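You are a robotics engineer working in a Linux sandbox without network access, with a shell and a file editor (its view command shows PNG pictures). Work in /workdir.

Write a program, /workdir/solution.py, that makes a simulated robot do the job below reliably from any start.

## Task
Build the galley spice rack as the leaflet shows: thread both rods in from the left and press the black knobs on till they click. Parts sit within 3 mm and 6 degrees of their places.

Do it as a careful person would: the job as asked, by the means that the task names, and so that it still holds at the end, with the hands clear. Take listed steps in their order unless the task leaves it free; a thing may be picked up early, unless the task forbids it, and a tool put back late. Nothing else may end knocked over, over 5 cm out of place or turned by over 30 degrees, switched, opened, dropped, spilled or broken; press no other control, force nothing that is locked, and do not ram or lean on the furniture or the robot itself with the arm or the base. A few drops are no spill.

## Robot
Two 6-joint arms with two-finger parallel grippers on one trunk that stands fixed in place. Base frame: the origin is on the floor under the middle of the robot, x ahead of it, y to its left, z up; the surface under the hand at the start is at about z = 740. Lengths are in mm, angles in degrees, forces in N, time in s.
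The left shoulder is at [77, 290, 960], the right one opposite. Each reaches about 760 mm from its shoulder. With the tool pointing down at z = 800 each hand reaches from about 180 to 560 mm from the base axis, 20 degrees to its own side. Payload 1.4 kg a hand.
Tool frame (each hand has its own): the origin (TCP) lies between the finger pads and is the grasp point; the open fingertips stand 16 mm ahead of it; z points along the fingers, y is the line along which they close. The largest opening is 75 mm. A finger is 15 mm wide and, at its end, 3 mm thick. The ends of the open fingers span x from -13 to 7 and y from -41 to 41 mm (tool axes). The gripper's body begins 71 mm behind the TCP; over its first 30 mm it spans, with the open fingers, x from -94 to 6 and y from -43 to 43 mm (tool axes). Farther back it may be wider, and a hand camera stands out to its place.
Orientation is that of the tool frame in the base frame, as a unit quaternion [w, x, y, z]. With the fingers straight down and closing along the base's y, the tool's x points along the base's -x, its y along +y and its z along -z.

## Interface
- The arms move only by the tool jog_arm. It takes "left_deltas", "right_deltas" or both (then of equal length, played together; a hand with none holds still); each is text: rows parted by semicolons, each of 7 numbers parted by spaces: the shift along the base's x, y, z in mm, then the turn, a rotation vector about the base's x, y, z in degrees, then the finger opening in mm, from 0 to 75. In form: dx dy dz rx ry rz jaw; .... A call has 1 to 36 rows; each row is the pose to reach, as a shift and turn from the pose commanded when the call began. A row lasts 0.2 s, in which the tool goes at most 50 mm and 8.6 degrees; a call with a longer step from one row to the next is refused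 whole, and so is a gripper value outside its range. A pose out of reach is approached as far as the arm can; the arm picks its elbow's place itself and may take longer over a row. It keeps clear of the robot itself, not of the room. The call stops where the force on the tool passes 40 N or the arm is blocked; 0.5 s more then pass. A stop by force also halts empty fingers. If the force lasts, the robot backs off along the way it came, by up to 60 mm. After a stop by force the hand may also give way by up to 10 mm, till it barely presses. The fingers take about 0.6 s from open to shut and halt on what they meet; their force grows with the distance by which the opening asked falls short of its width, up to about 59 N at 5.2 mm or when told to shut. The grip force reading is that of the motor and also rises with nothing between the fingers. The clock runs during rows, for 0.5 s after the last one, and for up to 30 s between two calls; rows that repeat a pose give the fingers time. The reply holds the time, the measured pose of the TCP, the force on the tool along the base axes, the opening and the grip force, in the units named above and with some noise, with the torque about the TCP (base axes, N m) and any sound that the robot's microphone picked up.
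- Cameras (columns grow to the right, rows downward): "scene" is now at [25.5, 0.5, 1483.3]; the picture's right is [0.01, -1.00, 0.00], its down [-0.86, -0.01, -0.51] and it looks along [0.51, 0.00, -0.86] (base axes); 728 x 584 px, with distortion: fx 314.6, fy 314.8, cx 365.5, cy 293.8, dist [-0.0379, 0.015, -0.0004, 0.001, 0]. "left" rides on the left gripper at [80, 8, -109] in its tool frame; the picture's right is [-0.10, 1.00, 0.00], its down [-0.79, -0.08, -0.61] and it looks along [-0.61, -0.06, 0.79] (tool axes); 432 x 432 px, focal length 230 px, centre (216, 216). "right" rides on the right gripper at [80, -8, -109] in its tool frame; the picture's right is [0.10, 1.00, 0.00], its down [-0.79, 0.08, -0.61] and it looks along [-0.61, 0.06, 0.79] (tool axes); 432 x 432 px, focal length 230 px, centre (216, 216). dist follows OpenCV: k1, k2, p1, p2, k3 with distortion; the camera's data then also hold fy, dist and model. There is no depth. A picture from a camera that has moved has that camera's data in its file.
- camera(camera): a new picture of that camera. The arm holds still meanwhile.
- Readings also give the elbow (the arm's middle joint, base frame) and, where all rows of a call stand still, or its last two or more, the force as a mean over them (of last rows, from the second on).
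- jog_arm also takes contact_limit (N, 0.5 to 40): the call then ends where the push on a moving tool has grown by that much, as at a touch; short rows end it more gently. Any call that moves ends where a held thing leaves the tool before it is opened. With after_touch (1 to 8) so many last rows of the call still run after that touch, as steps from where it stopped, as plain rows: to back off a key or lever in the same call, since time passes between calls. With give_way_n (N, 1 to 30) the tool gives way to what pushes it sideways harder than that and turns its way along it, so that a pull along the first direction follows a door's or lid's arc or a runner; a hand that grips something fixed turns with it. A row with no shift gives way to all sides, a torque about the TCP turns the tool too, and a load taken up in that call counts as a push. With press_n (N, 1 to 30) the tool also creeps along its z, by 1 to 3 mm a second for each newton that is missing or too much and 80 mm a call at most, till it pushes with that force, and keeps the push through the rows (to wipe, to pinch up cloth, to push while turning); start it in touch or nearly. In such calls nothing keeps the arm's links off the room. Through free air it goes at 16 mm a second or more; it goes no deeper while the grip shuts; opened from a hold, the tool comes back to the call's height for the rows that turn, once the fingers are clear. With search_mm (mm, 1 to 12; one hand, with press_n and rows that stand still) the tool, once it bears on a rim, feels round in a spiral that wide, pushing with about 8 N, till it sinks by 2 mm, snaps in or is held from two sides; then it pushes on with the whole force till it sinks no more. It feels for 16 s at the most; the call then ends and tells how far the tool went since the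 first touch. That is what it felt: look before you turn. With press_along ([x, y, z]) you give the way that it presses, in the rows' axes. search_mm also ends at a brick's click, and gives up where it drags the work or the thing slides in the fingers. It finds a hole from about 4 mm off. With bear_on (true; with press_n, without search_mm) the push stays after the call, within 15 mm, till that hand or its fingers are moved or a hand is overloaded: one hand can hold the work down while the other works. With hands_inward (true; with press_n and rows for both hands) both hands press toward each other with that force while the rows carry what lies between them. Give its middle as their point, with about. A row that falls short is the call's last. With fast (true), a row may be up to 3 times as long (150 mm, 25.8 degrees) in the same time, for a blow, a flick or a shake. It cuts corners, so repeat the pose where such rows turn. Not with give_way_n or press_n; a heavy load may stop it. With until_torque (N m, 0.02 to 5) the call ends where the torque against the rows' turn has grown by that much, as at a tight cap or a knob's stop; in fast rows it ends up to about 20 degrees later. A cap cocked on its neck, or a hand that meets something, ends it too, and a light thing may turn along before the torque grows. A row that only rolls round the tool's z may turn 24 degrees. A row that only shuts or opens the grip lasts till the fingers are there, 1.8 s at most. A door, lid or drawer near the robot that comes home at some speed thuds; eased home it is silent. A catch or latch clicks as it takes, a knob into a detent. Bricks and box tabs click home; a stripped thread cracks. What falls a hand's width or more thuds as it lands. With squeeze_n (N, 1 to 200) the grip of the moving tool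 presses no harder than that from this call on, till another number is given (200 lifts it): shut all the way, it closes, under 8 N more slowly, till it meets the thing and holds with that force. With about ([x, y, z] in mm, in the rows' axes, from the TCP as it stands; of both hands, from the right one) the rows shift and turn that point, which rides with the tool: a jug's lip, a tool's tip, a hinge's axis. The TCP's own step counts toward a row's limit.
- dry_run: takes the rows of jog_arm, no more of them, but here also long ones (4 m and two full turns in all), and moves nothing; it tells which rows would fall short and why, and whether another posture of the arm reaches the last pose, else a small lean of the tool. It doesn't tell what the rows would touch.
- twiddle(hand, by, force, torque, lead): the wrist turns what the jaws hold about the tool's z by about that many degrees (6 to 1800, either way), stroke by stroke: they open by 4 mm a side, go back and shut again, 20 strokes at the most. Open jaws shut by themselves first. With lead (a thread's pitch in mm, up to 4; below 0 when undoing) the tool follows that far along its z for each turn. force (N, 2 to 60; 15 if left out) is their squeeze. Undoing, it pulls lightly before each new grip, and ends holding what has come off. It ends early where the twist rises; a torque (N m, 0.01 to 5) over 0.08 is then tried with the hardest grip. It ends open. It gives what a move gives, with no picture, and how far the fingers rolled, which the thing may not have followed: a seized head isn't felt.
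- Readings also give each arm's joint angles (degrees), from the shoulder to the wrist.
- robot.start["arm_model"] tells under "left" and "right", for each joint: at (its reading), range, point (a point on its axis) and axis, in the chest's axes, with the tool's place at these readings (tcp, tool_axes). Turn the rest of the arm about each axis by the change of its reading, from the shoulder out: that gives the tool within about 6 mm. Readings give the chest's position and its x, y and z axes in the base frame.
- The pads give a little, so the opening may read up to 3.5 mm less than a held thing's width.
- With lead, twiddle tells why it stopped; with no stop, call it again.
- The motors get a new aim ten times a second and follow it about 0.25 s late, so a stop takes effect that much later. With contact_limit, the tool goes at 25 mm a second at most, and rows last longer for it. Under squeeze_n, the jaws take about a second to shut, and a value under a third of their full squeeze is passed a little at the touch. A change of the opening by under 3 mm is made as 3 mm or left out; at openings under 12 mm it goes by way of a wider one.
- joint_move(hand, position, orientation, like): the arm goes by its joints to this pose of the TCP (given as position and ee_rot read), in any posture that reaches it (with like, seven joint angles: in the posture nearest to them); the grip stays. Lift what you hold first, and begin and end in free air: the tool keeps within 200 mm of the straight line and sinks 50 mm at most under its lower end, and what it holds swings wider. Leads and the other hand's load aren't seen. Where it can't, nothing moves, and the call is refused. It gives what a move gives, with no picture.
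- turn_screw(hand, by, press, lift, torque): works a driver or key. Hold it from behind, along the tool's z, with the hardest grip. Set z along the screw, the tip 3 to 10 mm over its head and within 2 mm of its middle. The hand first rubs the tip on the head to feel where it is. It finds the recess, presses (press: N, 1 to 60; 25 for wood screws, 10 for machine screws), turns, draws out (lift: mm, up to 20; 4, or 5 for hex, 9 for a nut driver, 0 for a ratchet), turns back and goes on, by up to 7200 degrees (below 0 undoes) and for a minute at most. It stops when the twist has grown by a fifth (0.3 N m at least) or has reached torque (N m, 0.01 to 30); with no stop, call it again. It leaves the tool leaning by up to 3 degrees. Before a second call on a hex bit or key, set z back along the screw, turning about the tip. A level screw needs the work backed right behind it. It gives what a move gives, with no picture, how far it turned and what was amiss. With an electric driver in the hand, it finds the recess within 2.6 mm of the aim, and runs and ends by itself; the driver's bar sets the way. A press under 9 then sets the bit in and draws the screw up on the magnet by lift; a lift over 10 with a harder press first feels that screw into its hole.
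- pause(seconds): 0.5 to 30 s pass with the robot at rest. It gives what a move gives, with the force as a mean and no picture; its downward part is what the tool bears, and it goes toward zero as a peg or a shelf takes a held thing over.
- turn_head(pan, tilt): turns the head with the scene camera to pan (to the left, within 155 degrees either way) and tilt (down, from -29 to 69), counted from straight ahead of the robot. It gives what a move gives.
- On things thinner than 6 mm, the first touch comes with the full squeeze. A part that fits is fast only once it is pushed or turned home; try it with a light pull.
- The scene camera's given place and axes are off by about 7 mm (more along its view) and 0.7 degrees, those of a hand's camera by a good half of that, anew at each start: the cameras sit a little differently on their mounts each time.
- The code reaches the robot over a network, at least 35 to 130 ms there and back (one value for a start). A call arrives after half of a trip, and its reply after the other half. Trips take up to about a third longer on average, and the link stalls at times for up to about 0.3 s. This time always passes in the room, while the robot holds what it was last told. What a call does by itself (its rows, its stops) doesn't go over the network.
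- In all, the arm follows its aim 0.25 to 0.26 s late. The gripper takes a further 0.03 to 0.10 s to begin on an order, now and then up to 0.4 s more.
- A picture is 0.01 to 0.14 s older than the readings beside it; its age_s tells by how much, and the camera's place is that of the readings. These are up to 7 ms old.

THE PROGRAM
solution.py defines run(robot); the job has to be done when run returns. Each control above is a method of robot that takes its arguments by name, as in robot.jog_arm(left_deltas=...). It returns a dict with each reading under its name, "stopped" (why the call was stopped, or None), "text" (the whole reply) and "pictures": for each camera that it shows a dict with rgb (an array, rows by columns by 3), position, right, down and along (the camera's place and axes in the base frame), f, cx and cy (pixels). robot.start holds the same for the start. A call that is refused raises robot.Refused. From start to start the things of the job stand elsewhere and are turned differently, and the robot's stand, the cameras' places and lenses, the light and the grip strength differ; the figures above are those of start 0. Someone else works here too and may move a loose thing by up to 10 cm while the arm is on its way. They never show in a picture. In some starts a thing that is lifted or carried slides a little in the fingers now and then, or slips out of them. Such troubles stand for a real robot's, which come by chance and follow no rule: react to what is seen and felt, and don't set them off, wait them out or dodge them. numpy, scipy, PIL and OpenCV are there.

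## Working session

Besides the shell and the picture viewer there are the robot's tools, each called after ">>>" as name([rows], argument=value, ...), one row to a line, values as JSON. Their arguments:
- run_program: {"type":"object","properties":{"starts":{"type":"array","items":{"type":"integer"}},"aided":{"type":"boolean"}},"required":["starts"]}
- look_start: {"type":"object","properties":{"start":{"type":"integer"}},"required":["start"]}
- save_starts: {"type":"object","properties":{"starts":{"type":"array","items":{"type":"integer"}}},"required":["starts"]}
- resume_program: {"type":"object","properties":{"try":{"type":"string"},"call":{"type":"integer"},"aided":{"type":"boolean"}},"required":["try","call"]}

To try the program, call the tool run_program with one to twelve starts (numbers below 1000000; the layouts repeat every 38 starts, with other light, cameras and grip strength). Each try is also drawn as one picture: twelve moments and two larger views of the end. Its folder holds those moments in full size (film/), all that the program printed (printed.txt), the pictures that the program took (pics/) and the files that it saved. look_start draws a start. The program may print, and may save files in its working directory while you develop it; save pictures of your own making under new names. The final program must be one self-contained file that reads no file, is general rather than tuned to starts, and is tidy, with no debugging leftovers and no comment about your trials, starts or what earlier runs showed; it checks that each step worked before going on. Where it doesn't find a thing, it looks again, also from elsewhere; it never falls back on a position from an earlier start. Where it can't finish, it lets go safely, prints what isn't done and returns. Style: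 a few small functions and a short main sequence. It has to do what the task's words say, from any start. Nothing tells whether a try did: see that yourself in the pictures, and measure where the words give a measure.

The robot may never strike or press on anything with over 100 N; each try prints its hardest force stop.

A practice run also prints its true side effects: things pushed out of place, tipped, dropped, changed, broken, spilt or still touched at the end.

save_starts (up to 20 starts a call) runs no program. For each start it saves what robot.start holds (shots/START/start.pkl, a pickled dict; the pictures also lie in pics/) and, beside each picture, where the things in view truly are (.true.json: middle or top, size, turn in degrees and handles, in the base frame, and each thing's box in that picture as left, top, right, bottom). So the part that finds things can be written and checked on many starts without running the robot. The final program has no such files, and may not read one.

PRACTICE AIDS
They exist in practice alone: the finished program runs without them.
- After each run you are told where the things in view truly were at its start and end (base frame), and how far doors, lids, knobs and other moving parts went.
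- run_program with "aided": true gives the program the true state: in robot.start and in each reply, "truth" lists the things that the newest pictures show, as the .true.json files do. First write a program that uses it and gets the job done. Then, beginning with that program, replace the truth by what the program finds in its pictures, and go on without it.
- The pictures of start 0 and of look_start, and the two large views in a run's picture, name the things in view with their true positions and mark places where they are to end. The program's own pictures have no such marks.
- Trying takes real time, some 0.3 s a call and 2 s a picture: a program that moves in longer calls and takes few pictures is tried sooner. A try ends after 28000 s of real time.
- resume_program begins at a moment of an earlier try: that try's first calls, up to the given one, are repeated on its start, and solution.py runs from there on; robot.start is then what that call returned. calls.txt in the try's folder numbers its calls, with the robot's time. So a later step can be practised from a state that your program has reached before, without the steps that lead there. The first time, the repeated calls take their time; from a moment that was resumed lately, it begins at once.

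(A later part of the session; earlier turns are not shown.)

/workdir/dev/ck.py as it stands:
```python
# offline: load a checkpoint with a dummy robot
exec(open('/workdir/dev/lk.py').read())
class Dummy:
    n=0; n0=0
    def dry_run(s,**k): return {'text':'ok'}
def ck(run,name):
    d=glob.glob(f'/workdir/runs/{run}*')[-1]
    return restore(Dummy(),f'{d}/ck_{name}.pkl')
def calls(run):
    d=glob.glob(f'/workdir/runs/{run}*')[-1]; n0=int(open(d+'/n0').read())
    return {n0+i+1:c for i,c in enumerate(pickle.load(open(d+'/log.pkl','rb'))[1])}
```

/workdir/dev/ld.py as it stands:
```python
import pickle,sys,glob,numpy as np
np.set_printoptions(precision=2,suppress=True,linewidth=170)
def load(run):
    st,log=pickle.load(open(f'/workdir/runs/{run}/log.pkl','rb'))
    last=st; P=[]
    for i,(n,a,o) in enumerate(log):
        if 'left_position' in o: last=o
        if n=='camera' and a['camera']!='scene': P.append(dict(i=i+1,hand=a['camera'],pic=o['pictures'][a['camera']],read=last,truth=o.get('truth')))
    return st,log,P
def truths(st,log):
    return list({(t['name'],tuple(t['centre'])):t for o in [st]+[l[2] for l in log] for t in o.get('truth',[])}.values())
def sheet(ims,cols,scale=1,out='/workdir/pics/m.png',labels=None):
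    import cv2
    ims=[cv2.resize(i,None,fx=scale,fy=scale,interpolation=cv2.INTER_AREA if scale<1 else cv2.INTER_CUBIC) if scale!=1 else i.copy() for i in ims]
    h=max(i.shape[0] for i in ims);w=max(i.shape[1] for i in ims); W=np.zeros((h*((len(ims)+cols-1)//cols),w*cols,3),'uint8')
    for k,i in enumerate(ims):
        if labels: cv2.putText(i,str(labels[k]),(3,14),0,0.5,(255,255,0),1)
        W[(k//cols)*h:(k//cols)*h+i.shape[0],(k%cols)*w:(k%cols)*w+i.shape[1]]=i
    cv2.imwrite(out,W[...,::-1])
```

```bash
cd /workdir && cat src/j_plan.py src/k_take.py src/m_job.py
```

```text
# ---------------------------------------------------------------- choosing how to hold a part

class Grip(collections.namedtuple("Grip", "pose lean width jaw cost fits detour")):
    """A tool pose in a part's frame. The tool may come with a lean; the part then turns as the fingers shut.
    With some grips the part can be fitted; detour is the cost of changing to another one."""

    @property
    def taken(self):
        return self.pose @ turn(self.lean, 0, 0)

    def twins(self, shape):
        return [self._replace(pose=twin @ self.pose) for twin in TWINS[shape]]


def spins(n):
    return [turn(360 * k / n, 0, 0) for k in range(n)]


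def edge_grips(shape, tips, across, normal, width, jaw, detour):
    """Grips for a flat part that has fallen over: from either face, with the fingertips to both sides of a point."""
    grips = [Grip(frame(np.cross(y, z), y, z, tip + (shape.high @ normal - spare) * z) @ turn(0, pitch, 0) @ shift(0, 0, -16),
                  0, width, jaw, 4 * spare + abs(pitch) / 2, False, detour)
             for tip in tips for y in (across, -across) for z in (normal, -normal) for pitch in (-20, 0, 20) for spare in (2.3, 3.8)]
    return [grip for grip in grips if separation([(gripper_shape(jaw), grip.pose)], [(shape, np.eye(4))]) > 1.5]


def upright_grips():
    """By its faces from the top. Fallen on an edge, from another side; fallen flat, across its tenon or the prong behind its slot."""
    from_top = [Grip(hand_down([0, -6, 66], yaw, pitch), lean, 9, 28, abs(pitch - 5) / 8 + abs(lean), True, 100)
                for yaw in (90, -90) for pitch in (-20, -10, -5, 0, 5, 10, 15, 20, 30) for lean in (0, -7, 7)]
    from_side = [Grip(shift(0, y, z) @ turn(side + pitch, 0, 0) @ hand_down([0, 0, 0], yaw), 0, 9, 28, abs(pitch) / 4, False, 100)
                 for y, z, side in ((-26, 12, 90), (26, 12, -90), (-6, 0, 180)) for yaw in (90, -90) for pitch in (-20, 0, 20)]
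    return (from_top + from_side + edge_grips(UPRIGHT, [(0, -6, -10), (0, -6, -14)], EY, EX, 40, 52, 90)
            + edge_grips(UPRIGHT, [(0, 36.4, 70)], EY, EX, 9.2, 13, 120))


def board_grips():
    """By its faces from the top; fallen over, across the tab at its end."""
    by_faces = [Grip(hand_down([x, 0, z], 0, pitch), lean, 7, 30, abs(pitch - 10) / 8 + abs(lean) * 0.6 + abs(x) / 20 + (z - 64) / 2,
                     abs(x) < 80, 25 - abs(x) / 20)
                for x in (-105, -70, -40, 40, 70, 105) for z in (64, 74) for pitch in (-20, 0, 15, 30, 45, 60, 70)
                for lean in range(-20, 21, 5)]
    return by_faces + edge_grips(BOARD, [(111.5, 0, 28)], EX, EY, 12.9, 19, 90)


def rod_grips():
    """Next to its head for threading. The fingertips stay farther back when it lies on the bench."""
    poses = [(x, back, hand_down([x, 0, 0], yaw, pitch) @ shift(0, 0, -back)) for x in (-92, -86, -40, 0, 30, 48, 90)
             for yaw in (0, 180) for back, pitch in [(11.5, 0), (12.5, -15), (12.5, 15)] + [(8, pitch) for pitch in range(-45, 46, 15)]]
    return [Grip(G, 0, 9.6, 22, abs(G[0, 2]) * 7 + (x == -86) + 5 * (back - 8), x < -50,
                 (20 + abs(x - 40) / 10 if x >= 0 else 45) + 20 * G[0, 2])
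            for x, back, G in poses if separation([(gripper_shape(12), shift(-2, 0, 0) @ G)], [(ROD, np.eye(4))]) > 0.5]


def knob_grips():
    return [Grip(hand_down([x, 0, 0], yaw, pitch) @ shift(2, 0, -back), 0, 19, 38, abs(abs(pitch) - 35) / 4 + back - 11 - x, True, 25)
            for x in (-2, -6) for yaw in (0, 180) for pitch in range(-35, 36, 10) for back in (9, 11, 13)]


GRIPS = {UPRIGHT: upright_grips(), BOARD: board_grips(), ROD: rod_grips(), KNOB: knob_grips()}
TWINS = {UPRIGHT: [np.eye(4)], BOARD: [np.eye(4), turn(0, 0, 180)], ROD: spins(24), KNOB: spins(8)}
WAYS = {UPRIGHT: [(0, 0, 0), (0, 0, 35)], BOARD: [(0, 0, 0), (0, 0, 95)], ROD: [(-78, 0, 0), (-240, 0, 0)], KNOB: [(0, 0, 0), (-30, 0, 0)]}
NO_WAY = -1000.0


def ease(hand, poses, jaw, things, slack=0):
    """How well the empty hand can take these poses: far from its joints' limits and clear of things."""
    leeway = min(hand.leeway(T) for T in poses)
    room = hand.room(hand.motors(poses[0], False), things, 6, jaw, load=False) if leeway > 3 - slack / 2 else NO_WAY
    return min(leeway, 22) + 2 * room - 20 * (room < 1.5) if room > 1.5 - slack else NO_WAY


def best_take(hand, part, grip, things):
    """The best of a grip's twins to take a part with, after its ease."""
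    def rated(twin):
        T = part.pose @ twin.taken
        return ease(hand, [T, T @ shift(0, 0, -45), shift(0, 0, 35) @ T], grip.jaw, things) if T[2, 2] < 0 else NO_WAY
    return max(((rated(twin), twin) for twin in grip.twins(part.shape)), key=lambda c: c[0])


def best_fit(hand, shape, G, home, things):
    """The ease of the best of the like ways to bring a part home in this grip, and the part's pose for it."""
    def rated(P):
        poses = [home @ shift(way) @ inv(home) @ P @ G for way in WAYS[shape]]
        return ease(hand, poses, 20, things, 6 if hand.load else 3) if poses[0][2, 2] < 0 else NO_WAY
    return max(((rated(home @ twin), home @ twin) for twin in TWINS[shape]), key=lambda c: c[0])


def best_way(shop, part, home, fitters):
    """The hand and the grip to take a part with: if possible one in which it can be brought home."""
    ways = []
    for hand in shop.hands:
        things, others = hand.obstacles(), hand.obstacles([part])
        for grip in GRIPS[part.shape]:
            taking, twin = best_take(hand, part, grip, things)
            fitting = NO_WAY
            if taking > 0 and grip.fits and hand in fitters:
                fitting = best_fit(hand, part.shape, grip.pose, home, others)[0]
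            direct, indirect = min(taking, fitting), taking - grip.detour
            ways.append((max(direct, indirect) - grip.cost + RANDOM.normal(0, 0.3), hand, twin._replace(fits=direct > indirect)))
    return max(ways, key=lambda way: way[0])


def hand_parts(hand, G, jaw):
    return [(gripper_shape(jaw), G), (CAMERA, G @ hand.camera.local)]


def meeting(giver, home):
    """A pose at which the giver can offer its part, and the grip with which the other hand takes it for fitting."""
    taker, part = giver.other, giver.load
    held, things = inv(part.local), taker.obstacles([part])
    grips = [twin for grip in GRIPS[part.shape]
             if grip.fits and not grip.lean and best_fit(taker, part.shape, grip.pose, home, things)[0] > 20
             for twin in grip.twins(part.shape)]
    grips = [grip._replace(jaw=36) for grip in grips
             if separation(hand_parts(taker, grip.pose, 36), hand_parts(giver, held, 36), 20) > 18]
    offers = []
    for _ in range(12000 if grips else 0):
        grip = grips[RANDOM.integers(len(grips))]
        T = hand_down([0, 0, 0], *RANDOM.uniform([-140, -45, -60], [140, 80, 60]))
        T[:3, 3] = RANDOM.uniform([280, -130, 900], [460, 130, 1020]) - carry(T @ part.local, part.shape.middle)
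        P = T @ part.local @ grip.pose
        leeway = giver.leeway(T) if P[2, 2] < 0.3 else 0
        if leeway > 8:
            leeway = min(leeway, taker.leeway(P), taker.leeway(P @ shift(0, 0, -80)), 25)
            if leeway > 8:
                offers.append((leeway - grip.cost - 12 * (P @ taker.camera.local)[2, 2], T, P, grip))
    best = (NO_WAY, None, None)
    for score, T, P, grip in sorted(offers, key=lambda offer: -offer[0])[:80]:
        own, other = giver.parts(giver.angles(T)), taker.parts(taker.angles(P), grip.jaw)
        apart = giver.apart(giver.angles(T), 55, taker.angles(P))
        if apart > 20 and separation(own + other, things, 30) > 25:
            best = max(best, (score + apart / 2, T, grip), key=lambda c: c[0])
    return best[1:]


# ---------------------------------------------------------------- taking parts up

def close_on(hand, part, grip):
    """Brings the open fingers round a part, from above if it lies on the bench, and shuts them."""
    offered = part is hand.other.load

    def before(up, back=0):
        T = part.pose @ grip.taken
        return shift(up * (-T[:3, 2] if offered else unit(EZ - T[:3, 1] * T[2, 1])) - back * T[:3, 2]) @ T
    hand.travel(before(35, 45 * (hand.leeway(before(35, 45)) > 2)), grip.jaw)
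    if not offered:
        part.lead.loosen(NUDGED / 4, level_axes(part.lead.pose, part.lead.shape.middle))
    for up in (36, 18):
        seen = hand.look()
        if not (offered or seen.get(part) or part.shape is ROD and seen.get(part.lead)):
            raise Lost(part)
        hand.poise(before(up), within=(up / 12,) * 3)
    hand.poise(before(0), within=(1, 1, 1))
    arrived = np.linalg.norm((inv(hand.pose) @ before(0))[:3, 3] / [4, 7, 4]) < 1
    if not (arrived and grip.width - 3.5 < hand.grip(0) < grip.width + 1.5):
        let_go(hand, grip.jaw)
        raise Lost(part)
    hand.hold(part, grip)


def take(shop, parts, home=None, fitters=()):
    """Lifts the handiest of these parts, if possible in a grip in which it can be brought home. Gives the hand."""
    (score, hand, grip), part = max(((best_way(shop, part, home, fitters), part) for part in parts), key=lambda c: c[0][0])
    LOG.append(('say', 'take', part.name, hand.name, score, int(grip.fits), show(grip.pose)))
    if score < NO_WAY / 2:
        raise NoWay(f"no hand can take the {part.name}")
    holder = part.lead
    park(hand.other)
    close_on(hand, part, grip)
    if holder is not part:
        holder.loosen(NUDGED)
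    hand.creep(max((shift(0, 0, up) @ hand.pose for up in (48, 40, 32)), key=lambda T: min(hand.leeway(T), 3)), 3)
    hand.look()
    return hand


def let_go(hand, jaw):
    """Opens the fingers and draws them back, as far as the arm can."""
    hand.load = None
    hand.grip(jaw)
    ways = [shift(up * EZ - back * hand.pose[:3, 2]) @ hand.pose for up, back in ((15, 40), (0, 40), (35, 10), (0, 20))]
    away = max(ways, key=lambda T: min(hand.leeway(T), 3))
    for _ in range(2):
        if np.linalg.norm(gap(hand.pose, away)[:3]) > 6:
            hand.creep(away, 4)


def resting(part):
    """Ways for a held part to rest on the bench with the tool above it. There are none if a flat part is held by its faces."""
    lie = min(FLAT.get(part.shape, TWINS[part.shape]), key=lambda lie: (lie @ inv(part.local))[2, 2])
    return [lie] if (lie @ inv(part.local))[2, 2] < -0.5 else []


def set_down(hand, taken=()):
    """Lays the held part on a free spot of the bench, if possible where the right hand has it handy."""
    part, things = hand.load, hand.obstacles()
    G, others = inv(part.local), [thing for thing in [*things, *taken] if thing is not BENCH]

    def laid(x, y, R):
        return shift(x, y, TABLE - carry(R, part.shape.corners)[:, 2].min()) @ R

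    def merit(P):
        room = separation([(part.shape, P)], others, 90)
        handy = room / 2 - abs(P[1, 3] + 200) / 4 - abs(heading(P) - 80) / 10
        return NO_WAY * 2 if room < 15 else handy + ease(hand, [P @ G, shift(0, 0, 40) @ P @ G], hand.hold_grip.jaw, things, 8)
    lies = resting(part) or [G @ turn(lean, 0, 0) @ inv(G) for lean in (-50, 50)]
    P = max((laid(x, y, turn(0, 0, yaw) @ lie) for x in range(330, 451, 40) for y in range(-340, 261, 40)
             for yaw in (-90, 0, 60, 80, 100, 180) for lie in lies), key=merit)
    hand.travel(shift(0, 0, 40) @ P @ G)
    hand.poise(shift(0, 0, 6) @ P @ G, within=(3, 3, 1.5))
    hand.creep(shift(0, 0, -1) @ P @ G)
    part.put(P, [3, 3, 0.1, 0.05, 0.05, 3], axes=level_axes(P, part.shape.middle))
    part.found = True
    let_go(hand, hand.hold_grip.jaw)


def regrip(giver, home):
    """Passes the held part to the other hand. A knob is put down to be taken anew, as is a fallen part that can't be passed."""
    part = giver.load
    T, grip = (None, None) if part.shape is KNOB else meeting(giver, home)
    if not grip:
        if part.shape is ROD or not resting(part):
            raise NoWay(f"the {part.name} can't be handed over")
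        return set_down(giver)
    park(giver.other)
    giver.travel(T)
    part.loosen(SLIPPED, inv(part.local))
    close_on(giver.other, part, grip)
    let_go(giver, max(grip.jaw, giver.hold_grip.jaw))
    park(giver)


# ---------------------------------------------------------------- bringing a held part to its place

LEVEL = NONE = np.zeros(3)


class Fitting:
    """A held part, or else the gripper itself, and its home on the rack.
    Offsets, tilts and forces are those of one of its points, in the rack's axes."""

    def __init__(self, hand, rack, home, point):
        self.hand, self.part = hand, hand.load or hand.gripper
        self.rack, self.home, self.point = rack, home, np.array(point, float)

    @property
    def place(self):
        return self.rack.pose @ shift(carry(self.home, self.point))

    @property
    def tip(self):
        return carry(self.part.local, self.point)

    @property
    def offset(self):
        return carry(inv(self.place) @ self.part.pose, self.point)

    def tool(self, offset, tilt=(0, 0, 0)):
        return self.place @ shift(offset) @ turn(tilt) @ inv(self.place) @ self.rack.pose @ self.home @ inv(self.part.local)

    def poise(self, offset, tilt=(0, 0, 0), within=(1, 1, 1)):
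        self.hand.poise(self.tool(offset, tilt), self.tip, within, self.place)

    def line_up(self, offset, within):
        """Poises at an offset until the hand's own camera agrees."""
        for _ in range(4):
            self.poise(offset, within=within)
            self.rack.loosen([0.5, 0.5, 0, 0, 0, 0.2])
            self.hand.look()
            if np.linalg.norm((self.offset - offset) / within) < 1.4:
                return

    def push(self, *stages, step=1.5):
        """Each stage is an offset, a tilt and a force. Tells the offset that was reached."""
        self.hand.push(*[(self.tool(offset, tilt), self.place[:3, :3] @ force) for offset, tilt, force in stages],
                       point=self.tip, step=step)
        LOG.append(('say', 'at', self.offset.round(1), rotvec(inv(self.rack.pose @ self.home) @ self.part.pose).round(1)))
        return self.offset

    @contextlib.contextmanager
    def or_back(self, offset):
        """If anything goes wrong, draws straight back to an offset; the rack may have moved meanwhile."""
        try:
            yield
        except Trouble:
            if self.part.rides_on(self.hand):
                self.push((np.where(offset, offset, self.offset), LEVEL, NONE), step=3)
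            self.rack.loosen([3, 3, 0, 0, 0, 1.5])
            raise

    def make_room(self, offset):
        """Parks the other hand if it would be in the way at this offset."""
        if self.hand.apart(self.hand.angles(self.tool(offset)), 56) < 55:
            park(self.hand.other)

    def doubt(self, spread, weights):
        """How unsure the offset is, weighted along the rack's axes."""
        J = np.linalg.solve(twists(shift(self.place[:3, 3]) @ turn(rotvec(self.rack.pose))), twists(self.part.pose))
        return np.sqrt(np.diag(J @ spread @ J.T) @ weights)

    def left_after(self, eye, T, target, spread):
        """The spread that would be left after a look from a pose."""
        world, noise = eye.world, np.diag(FLOOR ** 2)
        with eye.imagined(T):
            for body in (self.part, target):
                seen = View(eye.picture, eye.camera.pose, body.pose, *world.scene([body]))
                A = np.linalg.solve(twists(self.part.pose), twists(body.pose))
                noise = noise + A @ np.linalg.inv(seen.across.T @ (seen.across * seen.weight[:, None]) + np.eye(6) * 1e-3) @ A.T
        return spread - spread @ np.linalg.solve(spread + noise, spread)

    def watch(self, target, weights, enough):
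        """The other hand's camera measures where the part is against its target, from as many places as it takes."""
        eye, world = self.hand.other, self.hand.world
        self.part.loosen(SLIPPED, inv(self.part.local))
        self.hand.look()
        for _ in range(4):
            world.screens = self.hand.parts(self.hand.q)[1:4]
            spread = world.spread(target, self.part)
            LOG.append(('say', 'doubt', self.doubt(spread, weights)))
            if self.doubt(spread, weights) < enough:
                return
            try:
                seen = view(eye, carry(self.part.pose, self.point), (160, 290),
                            lambda T: -self.doubt(self.left_after(eye, T, target, spread), weights), 25, 0.6)
            except NoWay:
                return
            if not seen.get(target) and seen.get(target) is not None:
                raise Lost(target)
            if not seen.get(self.part):
                self.part.loosen(SLIPPED * 2, inv(self.part.local))
        if not seen.get(self.part):
            raise Lost(self.part)


# ---------------------------------------------------------------- the job

def add(shop, parts, home, fitters, fit):
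    for hand in shop.hands:
        if hand.load and hand.load not in parts:
            set_down(hand)
    place_base(shop)
    fit(shop, *fetch(shop, parts, home, fitters))


def hole(shop, slot, height):
    """The frame of an upright's hole, at the height where a rod rests in it, in the base's axes."""
    upright = min(shop.uprights, key=lambda upright: abs(upright.local[0, 3] - slot))
    return shift(0, *carry(upright.local, [0, -28, height - 0.7])[1:])


def steps(shop):
    """What is to be done, in the leaflet's order: a name, whether it is done, and how to do it."""
    def has(count):
        return lambda: len(shop.fitted) >= count
    yield "find the parts", lambda: shop.surveyed, lambda: survey(shop)
    for k, x in enumerate(SLOTS[::-1]):
        yield "set an upright", has(1 + k), lambda: add(shop, shop.uprights, shift(x, 0.7, 18), shop.hands, fit_upright)
    yield "slide in the back board", has(4), lambda: add(shop, [shop.board], shift(0, 28, 18), shop.hands, fit_board)
    for k, z in enumerate((28, 60)):
        yield "thread a rod", has(5 + k), lambda: add(shop, shop.rods, shift(4, 0, 0) @ hole(shop, -100, z), [shop.left], fit_rod)
        yield ("push the rod home", lambda: shop.fitted[4 + k].local[0, 3] > 2,
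               lambda: push_home(shop, shop.fitted[4 + k], shift(4, 0, 0) @ hole(shop, -100, z)))
    for k, z in enumerate((28, 60)):
        yield "press a knob on", has(7 + k), lambda: add(shop, shop.knobs, hole(shop, 100, z) @ standing(116, 0, 180, 0), [shop.right], fit_knob)


def recover(shop, troubles):
    """Takes stock after a mishap: gets the hands clear and looks for whatever is missing.
    If an arm finds no way again and again, the rack is to go to another site."""
    trouble = troubles[-1]
    for hand in shop.hands:
        if hand.force.any():
            hand.relax()
        hand.back_off()
    if shop.surveyed:
        if isinstance(trouble, Lost):
            find_again(shop, trouble.body)
        for body in shop.world.bodies:
            if not body.located:
                find_again(shop, body)
    if isinstance(trouble, NoWay):
        for hand in sorted(shop.hands, key=lambda hand: bool(hand.load)):
            with contextlib.suppress(NoWay):
                park(hand)
        if sum(isinstance(earlier, NoWay) for earlier in troubles) % 3 == 0:
            shop.bad_sites.append(shop.base.pose)
            shop.site = None


def persist(shop, done, step):
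    """Tries a step until it is done. Gives the last trouble if it never is."""
    troubles = []
    while len(troubles) < 14:
        try:
            if troubles:
                recover(shop, troubles)
            if not done():
                step()
            return require(done(), "the step did not work out")
        except (Trouble, shop.robot.Refused) as error:
            troubles.append(error)
            HOOK(shop, error)
    return troubles[-1]


def withdraw(shop):
    """Puts down what the hands still hold and takes them clear."""
    for hand in shop.hands:
        persist(shop, lambda: not hand.load, lambda: set_down(hand))
    for hand in shop.hands:
        persist(shop, lambda: parked(hand), lambda: park(hand))


def build(shop):
    todo = steps(shop)
    for name, done, step in todo:
        trouble = persist(shop, done, step)
        HOOK(shop, None)
        if trouble:
            print(f"Stopped: {trouble}. Not done:", ", ".join([name] + [later[0] for later in todo]))
            break
    withdraw(shop)


def run(robot):
    build(Workshop(robot))
```

```bash
cd /workdir && cat dev/e23.py dev/q8.py; tail -60 runs/082_start7/log.txt | cut -c1-220
```

```text
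# stress test: let parts fall in mid-carry
import random
DROP={UPRIGHT:.8,BOARD:.8,ROD:0,KNOB:0}; TRIED=set()
_travel=Hand.travel
def travel(s,T,jaw=None):
    part=s.load
    if part and part.shape in DROP and id(part) not in TRIED:
        TRIED.add(id(part))
        if random.random()<DROP[part.shape]:
            path=next(filter(s.permitted,itertools.islice(s.routes(s.angles(T)),6)),None)
            if path:
                n=max(1,int(len(path)*random.uniform(.05,.8))); s.run(path[:n][::-2][::-1],.6,.3)
                s.load=None; s.jaw=30; drive({s:[joints_for(s.side,s.aim)]*4}); s.jaw=0; s.load=part
                SAID.append('DROP'); print('drop',part.name,show(part.pose))
                drive({s:[joints_for(s.side,s.aim)]*6})
    _travel(s,T,jaw)
Hand.travel=travel
_HOOK=HOOK
def HOOK(shop,t):
    _HOOK(shop,t)
    if STEP[1]==1 and SAID and 'DROP' in SAID[-2:]: print('truth',[x for x in truth(shop,'rack ') if 'base' not in x])
    if STEP[1]>=7: raise Enough
def main(robot):
    LOUD[:]=[0]; shop=Workshop(robot); play(shop,4)
exec(open('/workdir/dev/ck.py').read())
for run,k in (('082_start1','2x0'),('082_start7','3x0')):
    s=ck(run,k); H=s.holders[0].pose; print(run,'holder',show(H).round(),'base',show(s.base.pose).round())
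    for u in s.uprights:
        print(' ',u in s.fitted,u.parent and u.parent.name,u.located,show(inv(H)@u.pose).round())
        if u in s.fitted: continue
        h=s.left; rows=[]
        for g in GRIPS[UPRIGHT]:
            T=u.pose@g.taken
            lee=min(h.leeway(P) for P in [T, T @ shift(0, 0, -45), shift(0, 0, 35) @ T])
            if T[2,2]<0 and lee>3:
                q=h.motors(T,False); P=h.parts(q,g.jaw,False)
                rows.append((round(h.room(q,h.obstacles(),6,g.jaw,False),1),g.width,round(lee),[(b.name,float(round(separation(P,[(b.shape,b.pose)],9),1))) for b in s.things() if separation(P,[(b.shape,b.pose)],9)<2],round(separation(P,s.world.fixtures,9))))
        for r in sorted(rows,key=lambda r:-r[0])[:3]: print('    ',r)
[slide 4 4 left [-111.2  -10.    21. ] [ 379.59  -50.24  740.      0.      0.   -120.15] [360.  -40.  744.   -0.   -0.  -97.5]]
[take upright left 27.81 1 [   0.     -6.     66.   -116.4   116.4    20.53]]
   SOUND 136 heard: thud
drop upright [ 400.87   16.98  878.97   -7.94    1.37 -106.85]
!! 1 @137: the upright is not where it was
== 1x0 at call 137 t=300.4 cpu=38
truth [([367.0, -46.0, 749.0], -99.0, 0), ([440.0, 75.0, 758.0], 62.0, 106), ([411.0, 186.0, 797.0], -121.0, 0), ([384.0, 142.0, 797.0], -120.0, 0), ([604.0, 94.0, 788.0], -81.0, 0)]
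    search upright[((0.52), (0.73), 48), ((0.51), (0.73), 50), ((0.51), (0.72), 48), ((0.51), (0.72), 47)]
[take upright left 28.33 1 [   0.     -6.     66.   -116.4   116.4    20.53]]
   SOUND 165 heard: thud
drop upright [ 396.34   85.31  889.48   -0.51   -1.64 -111.2 ]
!! 1 @166: the upright is not where it was
== 1x1 at call 166 t=380.7 cpu=87
    search upright[((0.78), (0.89), 114), ((0.78), (0.89), 114), ((0.5), (0.58), 92), ((0.49), (0.58), 102)]
[take upright left 25.75 1 [   0.     -6.     66.   -116.4   116.4    20.53]]
!! 1 @176: the upright is not where it was
== 1x2 at call 176 t=423.0 cpu=139
    search upright[((0.25), (0.65), 38), ((0.25), (0.68), 31), ((0.24), (0.68), 31), ((0.24), (0.68), 31)]
[take upright left -65.49 0 [  0.    26.    12.    69.28 -69.28  69.28]]
!! 1 @199: the upright is not where it was
== 1x3 at call 199 t=499.4 cpu=182
[take upright left -65.46 0 [ 13.8  -6.  -14.   -0.  -90.   -0. ]]
[regrip -1000.0]
[doubt 0.7]
[doubt 0.43] [at [-1.2 -1.5 13.8] [ 4.7 -7.1 -0.1]] [at [-2.7 -4.3 12. ] [ 3.5 -3.3  0.1]] [at [-2.3 -4.8  9.7] [ 3.3 -2.9 -0.1]] [at [-2.3 -7.1 -0.7] [-0.3 -0.4  0. ]]
[seated [-0.19  0.33 -0.03  0.16 -0.08  0.44]]
== 1 at call 258 t=630.9 cpu=193
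[take upright left -66.03 0 [  0.    26.    12.    69.28 -69.28  69.28]]
!! 2 @267: the upright is not where it was
== 2x0 at call 267 t=645.7 cpu=194
    search upright[((0.7), (0.79), 86), ((0.69), (0.79), 79), ((0.69), (0.78), 79), ((0.69), (0.78), 79)]
[take upright right -79.35 0 [-15.3   -6.   -10.   127.28   0.   127.28]]
[regrip -1000.0]
[doubt 1.0]
[doubt 0.57] [poise 8 [ 1.3 -1.5  2.3]] [at [-2.7 -0.5 11.7] [-4.8 -6.4  0.1]] [at [-6.2  3.3  9. ] [-3.8 -2.6  0. ]] [at [-5.4  4.5  1.5] [ 0.3 -0.5  0. ]]
[seated [-0.04 -0.01  0.19  0.36  0.71 -0.08]]
== 2 at call 343 t=844.6 cpu=240
[take upright left -999.69 1 [   0.     -6.     66.   -124.72  124.72    5.45]]
!! 3 @343: no hand can take the upright
== 3x0 at call 343 t=844.6 cpu=240
[take upright right -999.36 1 [  0.   -26.    12.   -69.28 -69.28 -69.28]]
!! 3 @347: no hand can take the upright
== 3x1 at call 347 t=854.9 cpu=241
[take upright right -999.51 1 [  0.   -26.    12.   -69.28 -69.28 -69.28]]
!! 3 @347: no hand can take the upright
== 3x2 at call 347 t=854.9 cpu=241
[slide 5 5 right [100.04  -5.13  99.97] [362.76 -33.03 740.02  -0.01  -0.02 -98.84] [320. -60. 742.   0.   0. -90.]]
[take upright right -999.41 1 [  0.  -6.   0.  -0.  -0. -90.]]
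!! 3 @362: no hand can take the upright
== 3x3 at call 362 t=884.6 cpu=251
[take upright left -999.33 1 [  0.  -6.   0.  -0.  -0. -90.]]
!! 3 @364: no hand can take the upright
== 3x4 at call 364 t=892.5 cpu=251
[take upright right -999.52 1 [   0.     -6.     66.   -124.72  124.72    5.45]]
!! 3 @364: no hand can take the upright
== 3x5 at call 364 t=892.5 cpu=251
[slide 3 3 right [100.    -5.15  99.99] [326.14 -58.25 740.03  -0.     0.01 -90.61] [ 310.  -40.  742.   -0.   -0. -105.]]
[take upright right -999.3 1 [ 0. -6.  0.  0.  0. 90.]]
!! 3 @382: no hand can take the upright
== 3x6 at call 382 t=926.6 cpu=261
```

```bash
cd /workdir && cat src/d_belief.py dev/full.py
```

```text
# ---------------------------------------------------------------- what is known, and how well

class Belief:
    """A Kalman filter over the arms' errors and the places of all things."""

    def __init__(self):
        self.P, self.members = np.zeros((0, 0)), []

    def enlist(self, member, sigma):
        member.slot = slice(len(self.P), len(self.P) + len(sigma))
        self.P = block_diag(self.P, np.diag(np.square(sigma)))
        self.members.append(member)

    def between(self, a, b):
        """How b moves against a (None: the room), in b's axes, with each error."""
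        return np.linalg.solve(twists(b.pose), b.motion() - (a.motion() if a else 0))

    def spread(self, a, b):
        J = self.between(a, b)
        return J @ self.P @ J.T

    def fuse(self, a, b, seen, information):
        """Takes in that b was seen at this pose in a's frame."""
        total = np.zeros(len(self.P))
        for _ in range(3):
            J = self.between(a, b)
            miss = step_of(inv(b.pose) @ (a.pose if a else np.eye(4)) @ seen)
            gain = self.P @ J.T @ np.linalg.solve(np.eye(6) + information @ J @ self.P @ J.T, information)
            step = gain @ (miss + J @ total) - total
            total += step
            for member in self.members:
                member.correct(step[member.slot])
        self.P = self.P - gain @ J @ self.P
        self.P = (self.P + self.P.T) / 2

    def fade(self, slot, keep, noise):
        """Keeps a share of what is known about some errors and adds new noise (a covariance) to them."""
        self.P[slot] *= keep
        self.P[:, slot] *= keep
        self.P[slot, slot] += noise


class Body:
    """A rigid thing that lies in the room or rides on another body or on a hand."""

    def __init__(self, belief, name, shape, local, sigma, parent=None):
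        self.belief, self.name, self.shape = belief, name, shape
        self.local, self.parent, self.seat = local, parent, (parent, local)
        self.found = False
        belief.enlist(self, sigma)

    @property
    def located(self):
        return self.parent.located if self.parent else self.found

    @property
    def pose(self):
        return self.parent.pose @ self.local if self.parent else self.local

    @property
    def lead(self):
        """What it stands on that lies in the room."""
        return self.parent.lead if isinstance(self.parent, Body) else self

    @property
    def middle(self):
        return carry(self.pose, self.shape.middle)

    def motion(self):
        J = self.parent.motion() if self.parent else np.zeros((6, len(self.belief.P)))
        J[:, self.slot] = twists(self.pose)
        return J

    def correct(self, step):
        self.local = self.local @ nudge(step)

    def rides_on(self, other):
        return self is other or (self.parent is not None and self.parent.rides_on(other))

    def attach(self, parent):
        """Stays where it is but moves with this parent from now on."""
        change = np.eye(len(self.belief.P))
        change[self.slot] = self.belief.between(parent, self)
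        self.belief.P = change @ self.belief.P @ change.T
        self.local, self.parent = inv(parent.pose) @ self.pose if parent else self.pose, parent

    def loosen(self, sigma, axes=np.eye(4), keep=1.0):
        """Allows for shifts along and turns about the axes of a frame that is given in the body's own."""
        A = twists(axes) * sigma
        self.belief.fade(self.slot, keep, A @ A.T)

    def put(self, local, sigma, parent=None, axes=np.eye(4)):
        self.local, self.parent = local, parent
        self.loosen(sigma, axes, keep=0)


JOINT_DOUBT = np.r_[[2, 2, 2, 3, 2, 3.5], [6, 4, 3, 0.4, 1, 0], [0, 0.05, 0.15, 0.3, 0.3, 0.3]]
SLOP = np.array([0.4, 0.4, 0.4, 0.1, 0.1, 0.1])


class Linkage:
    """An arm's true pose from its motors' angles, with errors that the pictures bring to light:
    the joints' zeros, the arm's footing, the joints' give under weight and a little slop."""

    located = True

    def __init__(self, belief, side):
        self.belief, self.side = belief, side
        self.errors, self.q = np.zeros(24), np.zeros(6)
        self.shoulder = shift(60, 300 * side, 920)
        belief.enlist(self, np.r_[JOINT_DOUBT, SLOP])
        self.correct(0)

    def correct(self, step):
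        self.errors = self.errors + step
        self.zeros, footing, self.give, slop = self.errors.reshape(4, 6)
        self.footing, self.slop = self.shoulder @ nudge(footing) @ inv(self.shoulder), nudge(slop)
        self.torques = weight_torques(chain(self.side, self.q + self.zeros))
        self.frames = self.footing @ chain(self.side, self.q + self.zeros + self.give * self.torques)
        self.pose = self.frames[-1] @ self.slop

    def rides_on(self, other):
        return self is other

    def turn_to(self, q):
        keep = np.exp(-np.abs(q - self.q).max() / 25)
        self.belief.fade(slice(self.slot.stop - 6, self.slot.stop), keep, np.diag(SLOP ** 2) * (1 - keep ** 2))
        self.q = q
        self.correct(np.r_[np.zeros(18), self.errors[18:] * (keep - 1)])

    def joint_twists(self):
        return np.array([twists(F)[:, 3:] @ axis for F, axis in zip(self.frames, AXES)]).T

    def joint_levers(self, point):
        """How far a point that rides on the tool moves with a degree of each joint (6 x 3)."""
        joints = self.joint_twists()
        return joints[:3].T + np.cross(joints[3:].T, point) * np.pi / 180

    def motion(self):
        J, joints = np.zeros((6, len(self.belief.P))), self.joint_twists()
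        J[:, self.slot] = np.c_[joints, twists(self.shoulder), joints * self.torques, twists(self.pose)]
        return J

    def motors(self, T, exact=True):
        """The motors' angles that bring the tool to a true pose, or None."""
        q = joints_for(self.side, inv(self.footing) @ T @ inv(self.slop))
        if q is not None:
            return q - self.zeros - self.give * (weight_torques(chain(self.side, q)) if exact else self.torques)

    def leeway(self, T):
        """Degrees left to the nearest joint limit or to the stretched elbow; below 0 is out of reach."""
        q = self.motors(T, exact=False)
        return -99.0 if q is None else min((q - LOWEST).min(), (HIGHEST - q).min())
def tr(shop):
    o=shop.left.robot.camera(camera='scene').get('truth')
    if o: print('  T',[(t['name'][-4:],[int(v) for v in t['centre']]) for t in o if any(k in t['name'] for k in ('end knob','guard','base','rack ')) and t['centre'][0]<385])
STEP=[0,0]; SAID=[]; LAST=[99]
class Enough(Exception): pass
def HOOK(shop,t):
    k,n=STEP[0],shop.left.robot.n
    if t is None:
        if n!=shop.left.robot.n0: checkpoint(shop,str(k))
        STEP[:]=[k+1,0]
        if k>=LAST[0]: raise Enough
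    else:
        flush(); print(f"!! {k} @{n}: {t}"); SAID.append(f"{k}@{n}:{str(t)[4:30]}" if STEP[1]<4 else '+'); checkpoint(shop,f'{k}x{STEP[1]}'); STEP[1]+=1
def play(shop,last=99):
    LAST[0]=last
    try: build(shop); SAID.append('END%d'%len(shop.fitted))
    except Enough: pass
    finally: _print('; '.join(SAID),shop.left.robot.n)
```

```bash
cd /workdir && cat dev/ovs.py; ls runs/082_start7 | head -30; ls runs/082_start7 | wc -l; ls runs/082_start7/pics | sed -n 40,100p | tr '\n' ' '
```

```text
# ovs.py scale run:idx ...
import sys,glob; sys.path.insert(0,'/workdir/dev')
from ld import *
import cv2
sc=float(sys.argv[1]); ims=[]
for a in sys.argv[2:]:
    r,i=a.split(':'); run=sorted(glob.glob(f'/workdir/runs/{r}*'))[-1]
    ims.append(cv2.imread(f'{run}/ov/{int(i):03d}.jpg')[:700,:,::-1])
sheet(ims,2 if sc>.7 else 3,sc,labels=sys.argv[2:])
calls.txt
ck_0.pkl
ck_1.pkl
ck_1x0.pkl
ck_1x1.pkl
ck_1x2.pkl
ck_1x3.pkl
ck_2.pkl
ck_2x0.pkl
ck_3x0.pkl
ck_3x1.pkl
ck_3x2.pkl
ck_3x3.pkl
ck_3x4.pkl
ck_3x5.pkl
ck_3x6.pkl
film
film.png
log.pkl
log.txt
n0
ov
pics
printed.txt
solution.py
25
075_left.png 078_left.json 078_left.png 083_left.json 083_left.png 087_left.json 087_left.png 091_left.json 091_left.png 095_left.json 095_left.png 101_right.json 101_right.png 105_right.json 105_right.png 121_right.json 121_right.png 128_left.json 128_left.png 131_left.json 131_left.png 149_left.json 149_left.png 153_left.json 153_left.png 156_left.json 156_left.png 165_left.json 165_left.png 170_scene.json 170_scene.png 174_left.json 174_left.png 178_left.json 178_left.png 181_left.json 181_left.png 183_left.json 183_left.png 196_left.json 196_left.png 205_left.json 205_left.png 209_left.json 209_left.png 212_left.json 212_left.png 216_left.json 216_left.png 221_left.json 221_left.png 224_left.json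 224_left.png 227_left.json 227_left.png 231_left.json 231_left.png 234_left.json 234_left.png 237_left.json 237_left.png 
```

```bash
cd /workdir && ls runs/082_start7/ov | tr '\n' ' '; sed -n 160,200p runs/082_start7/calls.txt | cut -c1-60
```

```text
007.jpg 007.pkl 007.shot 010.jpg 010.pkl 010.shot 013.jpg 013.pkl 013.shot 016.jpg 016.pkl 016.shot 019.jpg 019.pkl 019.shot 022.jpg 022.pkl 022.shot 026.jpg 026.pkl 026.shot 029.jpg 029.pkl 029.shot 032.jpg 032.pkl 032.shot 035.jpg 035.pkl 035.shot 038.jpg 038.pkl 038.shot 041.jpg 041.pkl 041.shot 044.jpg 044.pkl 044.shot 049.jpg 049.pkl 049.shot 052.jpg 052.pkl 052.shot 055.jpg 055.pkl 055.shot 058.jpg 058.pkl 058.shot 061.jpg 061.pkl 061.shot 065.jpg 065.pkl 065.shot 068.jpg 068.pkl 068.shot 071.jpg 071.pkl 071.shot 074.jpg 074.pkl 074.shot 079.jpg 079.pkl 079.shot 082.jpg 082.pkl 082.shot 096.jpg 096.pkl 096.shot 101.jpg 101.pkl 101.shot 104.jpg 104.pkl 104.shot 119.jpg 119.pkl 119.shot 123.jpg 123.pkl 123.shot 125.jpg 125.pkl 125.shot 133.jpg 133.pkl 133.shot 142.jpg 142.pkl 142.shot 145.jpg 145.pkl 145.shot 148.jpg 148.pkl 148.shot 150.jpg 150.pkl 150.shot 162.jpg 162.pkl 162.shot 170.jpg 170.pkl 170.shot 173.jpg 173.pkl 173.shot 176.jpg 176.pkl 176.shot 180.jpg 180.pkl 180.shot 184.jpg 184.pkl 184.shot 187.jpg 187.pkl 187.shot 190.jpg 190.pkl 190.shot 193.jpg 193.pkl 193.shot 196.jpg 196.pkl 196.shot 199.jpg 199.pkl 199.shot 203.jpg 203.pkl 203.shot 206.jpg 206.pkl 206.shot 208.jpg 208.pkl 208.shot 217.jpg 217.pkl 217.shot 224.jpg 224.pkl 224.shot 226.jpg 226.pkl 226.shot 241.jpg 241.pkl 241.shot 245.jpg 245.pkl 245.shot 257.jpg 257.pkl 257.shot 258.jpg 258.pkl 258.shot 263.jpg 263.pkl 263.shot 267.jpg 267.pkl 267.shot 271.jpg 271.pkl 271.shot 274.jpg 274.pkl 274.shot 278.jpg 278.pkl 278.shot 281.jpg 281.pkl 281.shot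 287.jpg 287.pkl 287.shot 290.jpg 290.pkl 290.shot 299.jpg 299.pkl 299.shot 305.jpg 305.pkl 305.shot 308.jpg 308.pkl 308.shot 323.jpg 323.pkl 323.shot 327.jpg 327.pkl 327.shot 343.jpg 343.pkl 343.shot 350.jpg 350.pkl 350.shot 353.jpg 353.pkl 353.shot 362.jpg 362.pkl 362.shot 367.jpg 367.pkl 367.shot 371.jpg 371.pkl 371.shot 382.jpg 382.pkl 382.shot 160 367.5 s jog_arm
161 372.3 s jog_arm
162 372.3 s camera
163 373.4 s dry_run
164 377.1 s jog_arm
165 378.7 s jog_arm
166 380.7 s jog_arm
167 381.1 s dry_run
168 384.2 s jog_arm
169 385.8 s jog_arm
170 385.9 s camera
171 415.9 s dry_run
172 418.7 s jog_arm
173 418.8 s camera
174 419.7 s dry_run
175 423.0 s jog_arm
176 423.1 s camera
177 424.2 s dry_run
178 428.2 s jog_arm
179 429.7 s jog_arm
180 429.8 s camera
181 430.5 s dry_run
182 435.1 s jog_arm
183 439.6 s jog_arm
184 439.7 s camera
185 440.6 s dry_run
186 447.8 s jog_arm
187 447.8 s camera
188 448.7 s dry_run
189 453.9 s jog_arm
190 453.9 s camera
191 484.0 s dry_run
192 489.4 s jog_arm
193 489.4 s camera
194 490.3 s dry_run
195 494.5 s jog_arm
196 494.6 s camera
197 497.8 s jog_arm
198 499.4 s jog_arm
199 499.4 s camera
200 500.4 s dry_run
```

```bash
cd /workdir && python3 dev/ovs.py 0.55 082_start7:170 082_start7:176 082_start7:180 082_start7:184 082_start7:187 082_start7:190 082_start7:193 082_start7:199 082_start7:206
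```

```text
(no output)
```

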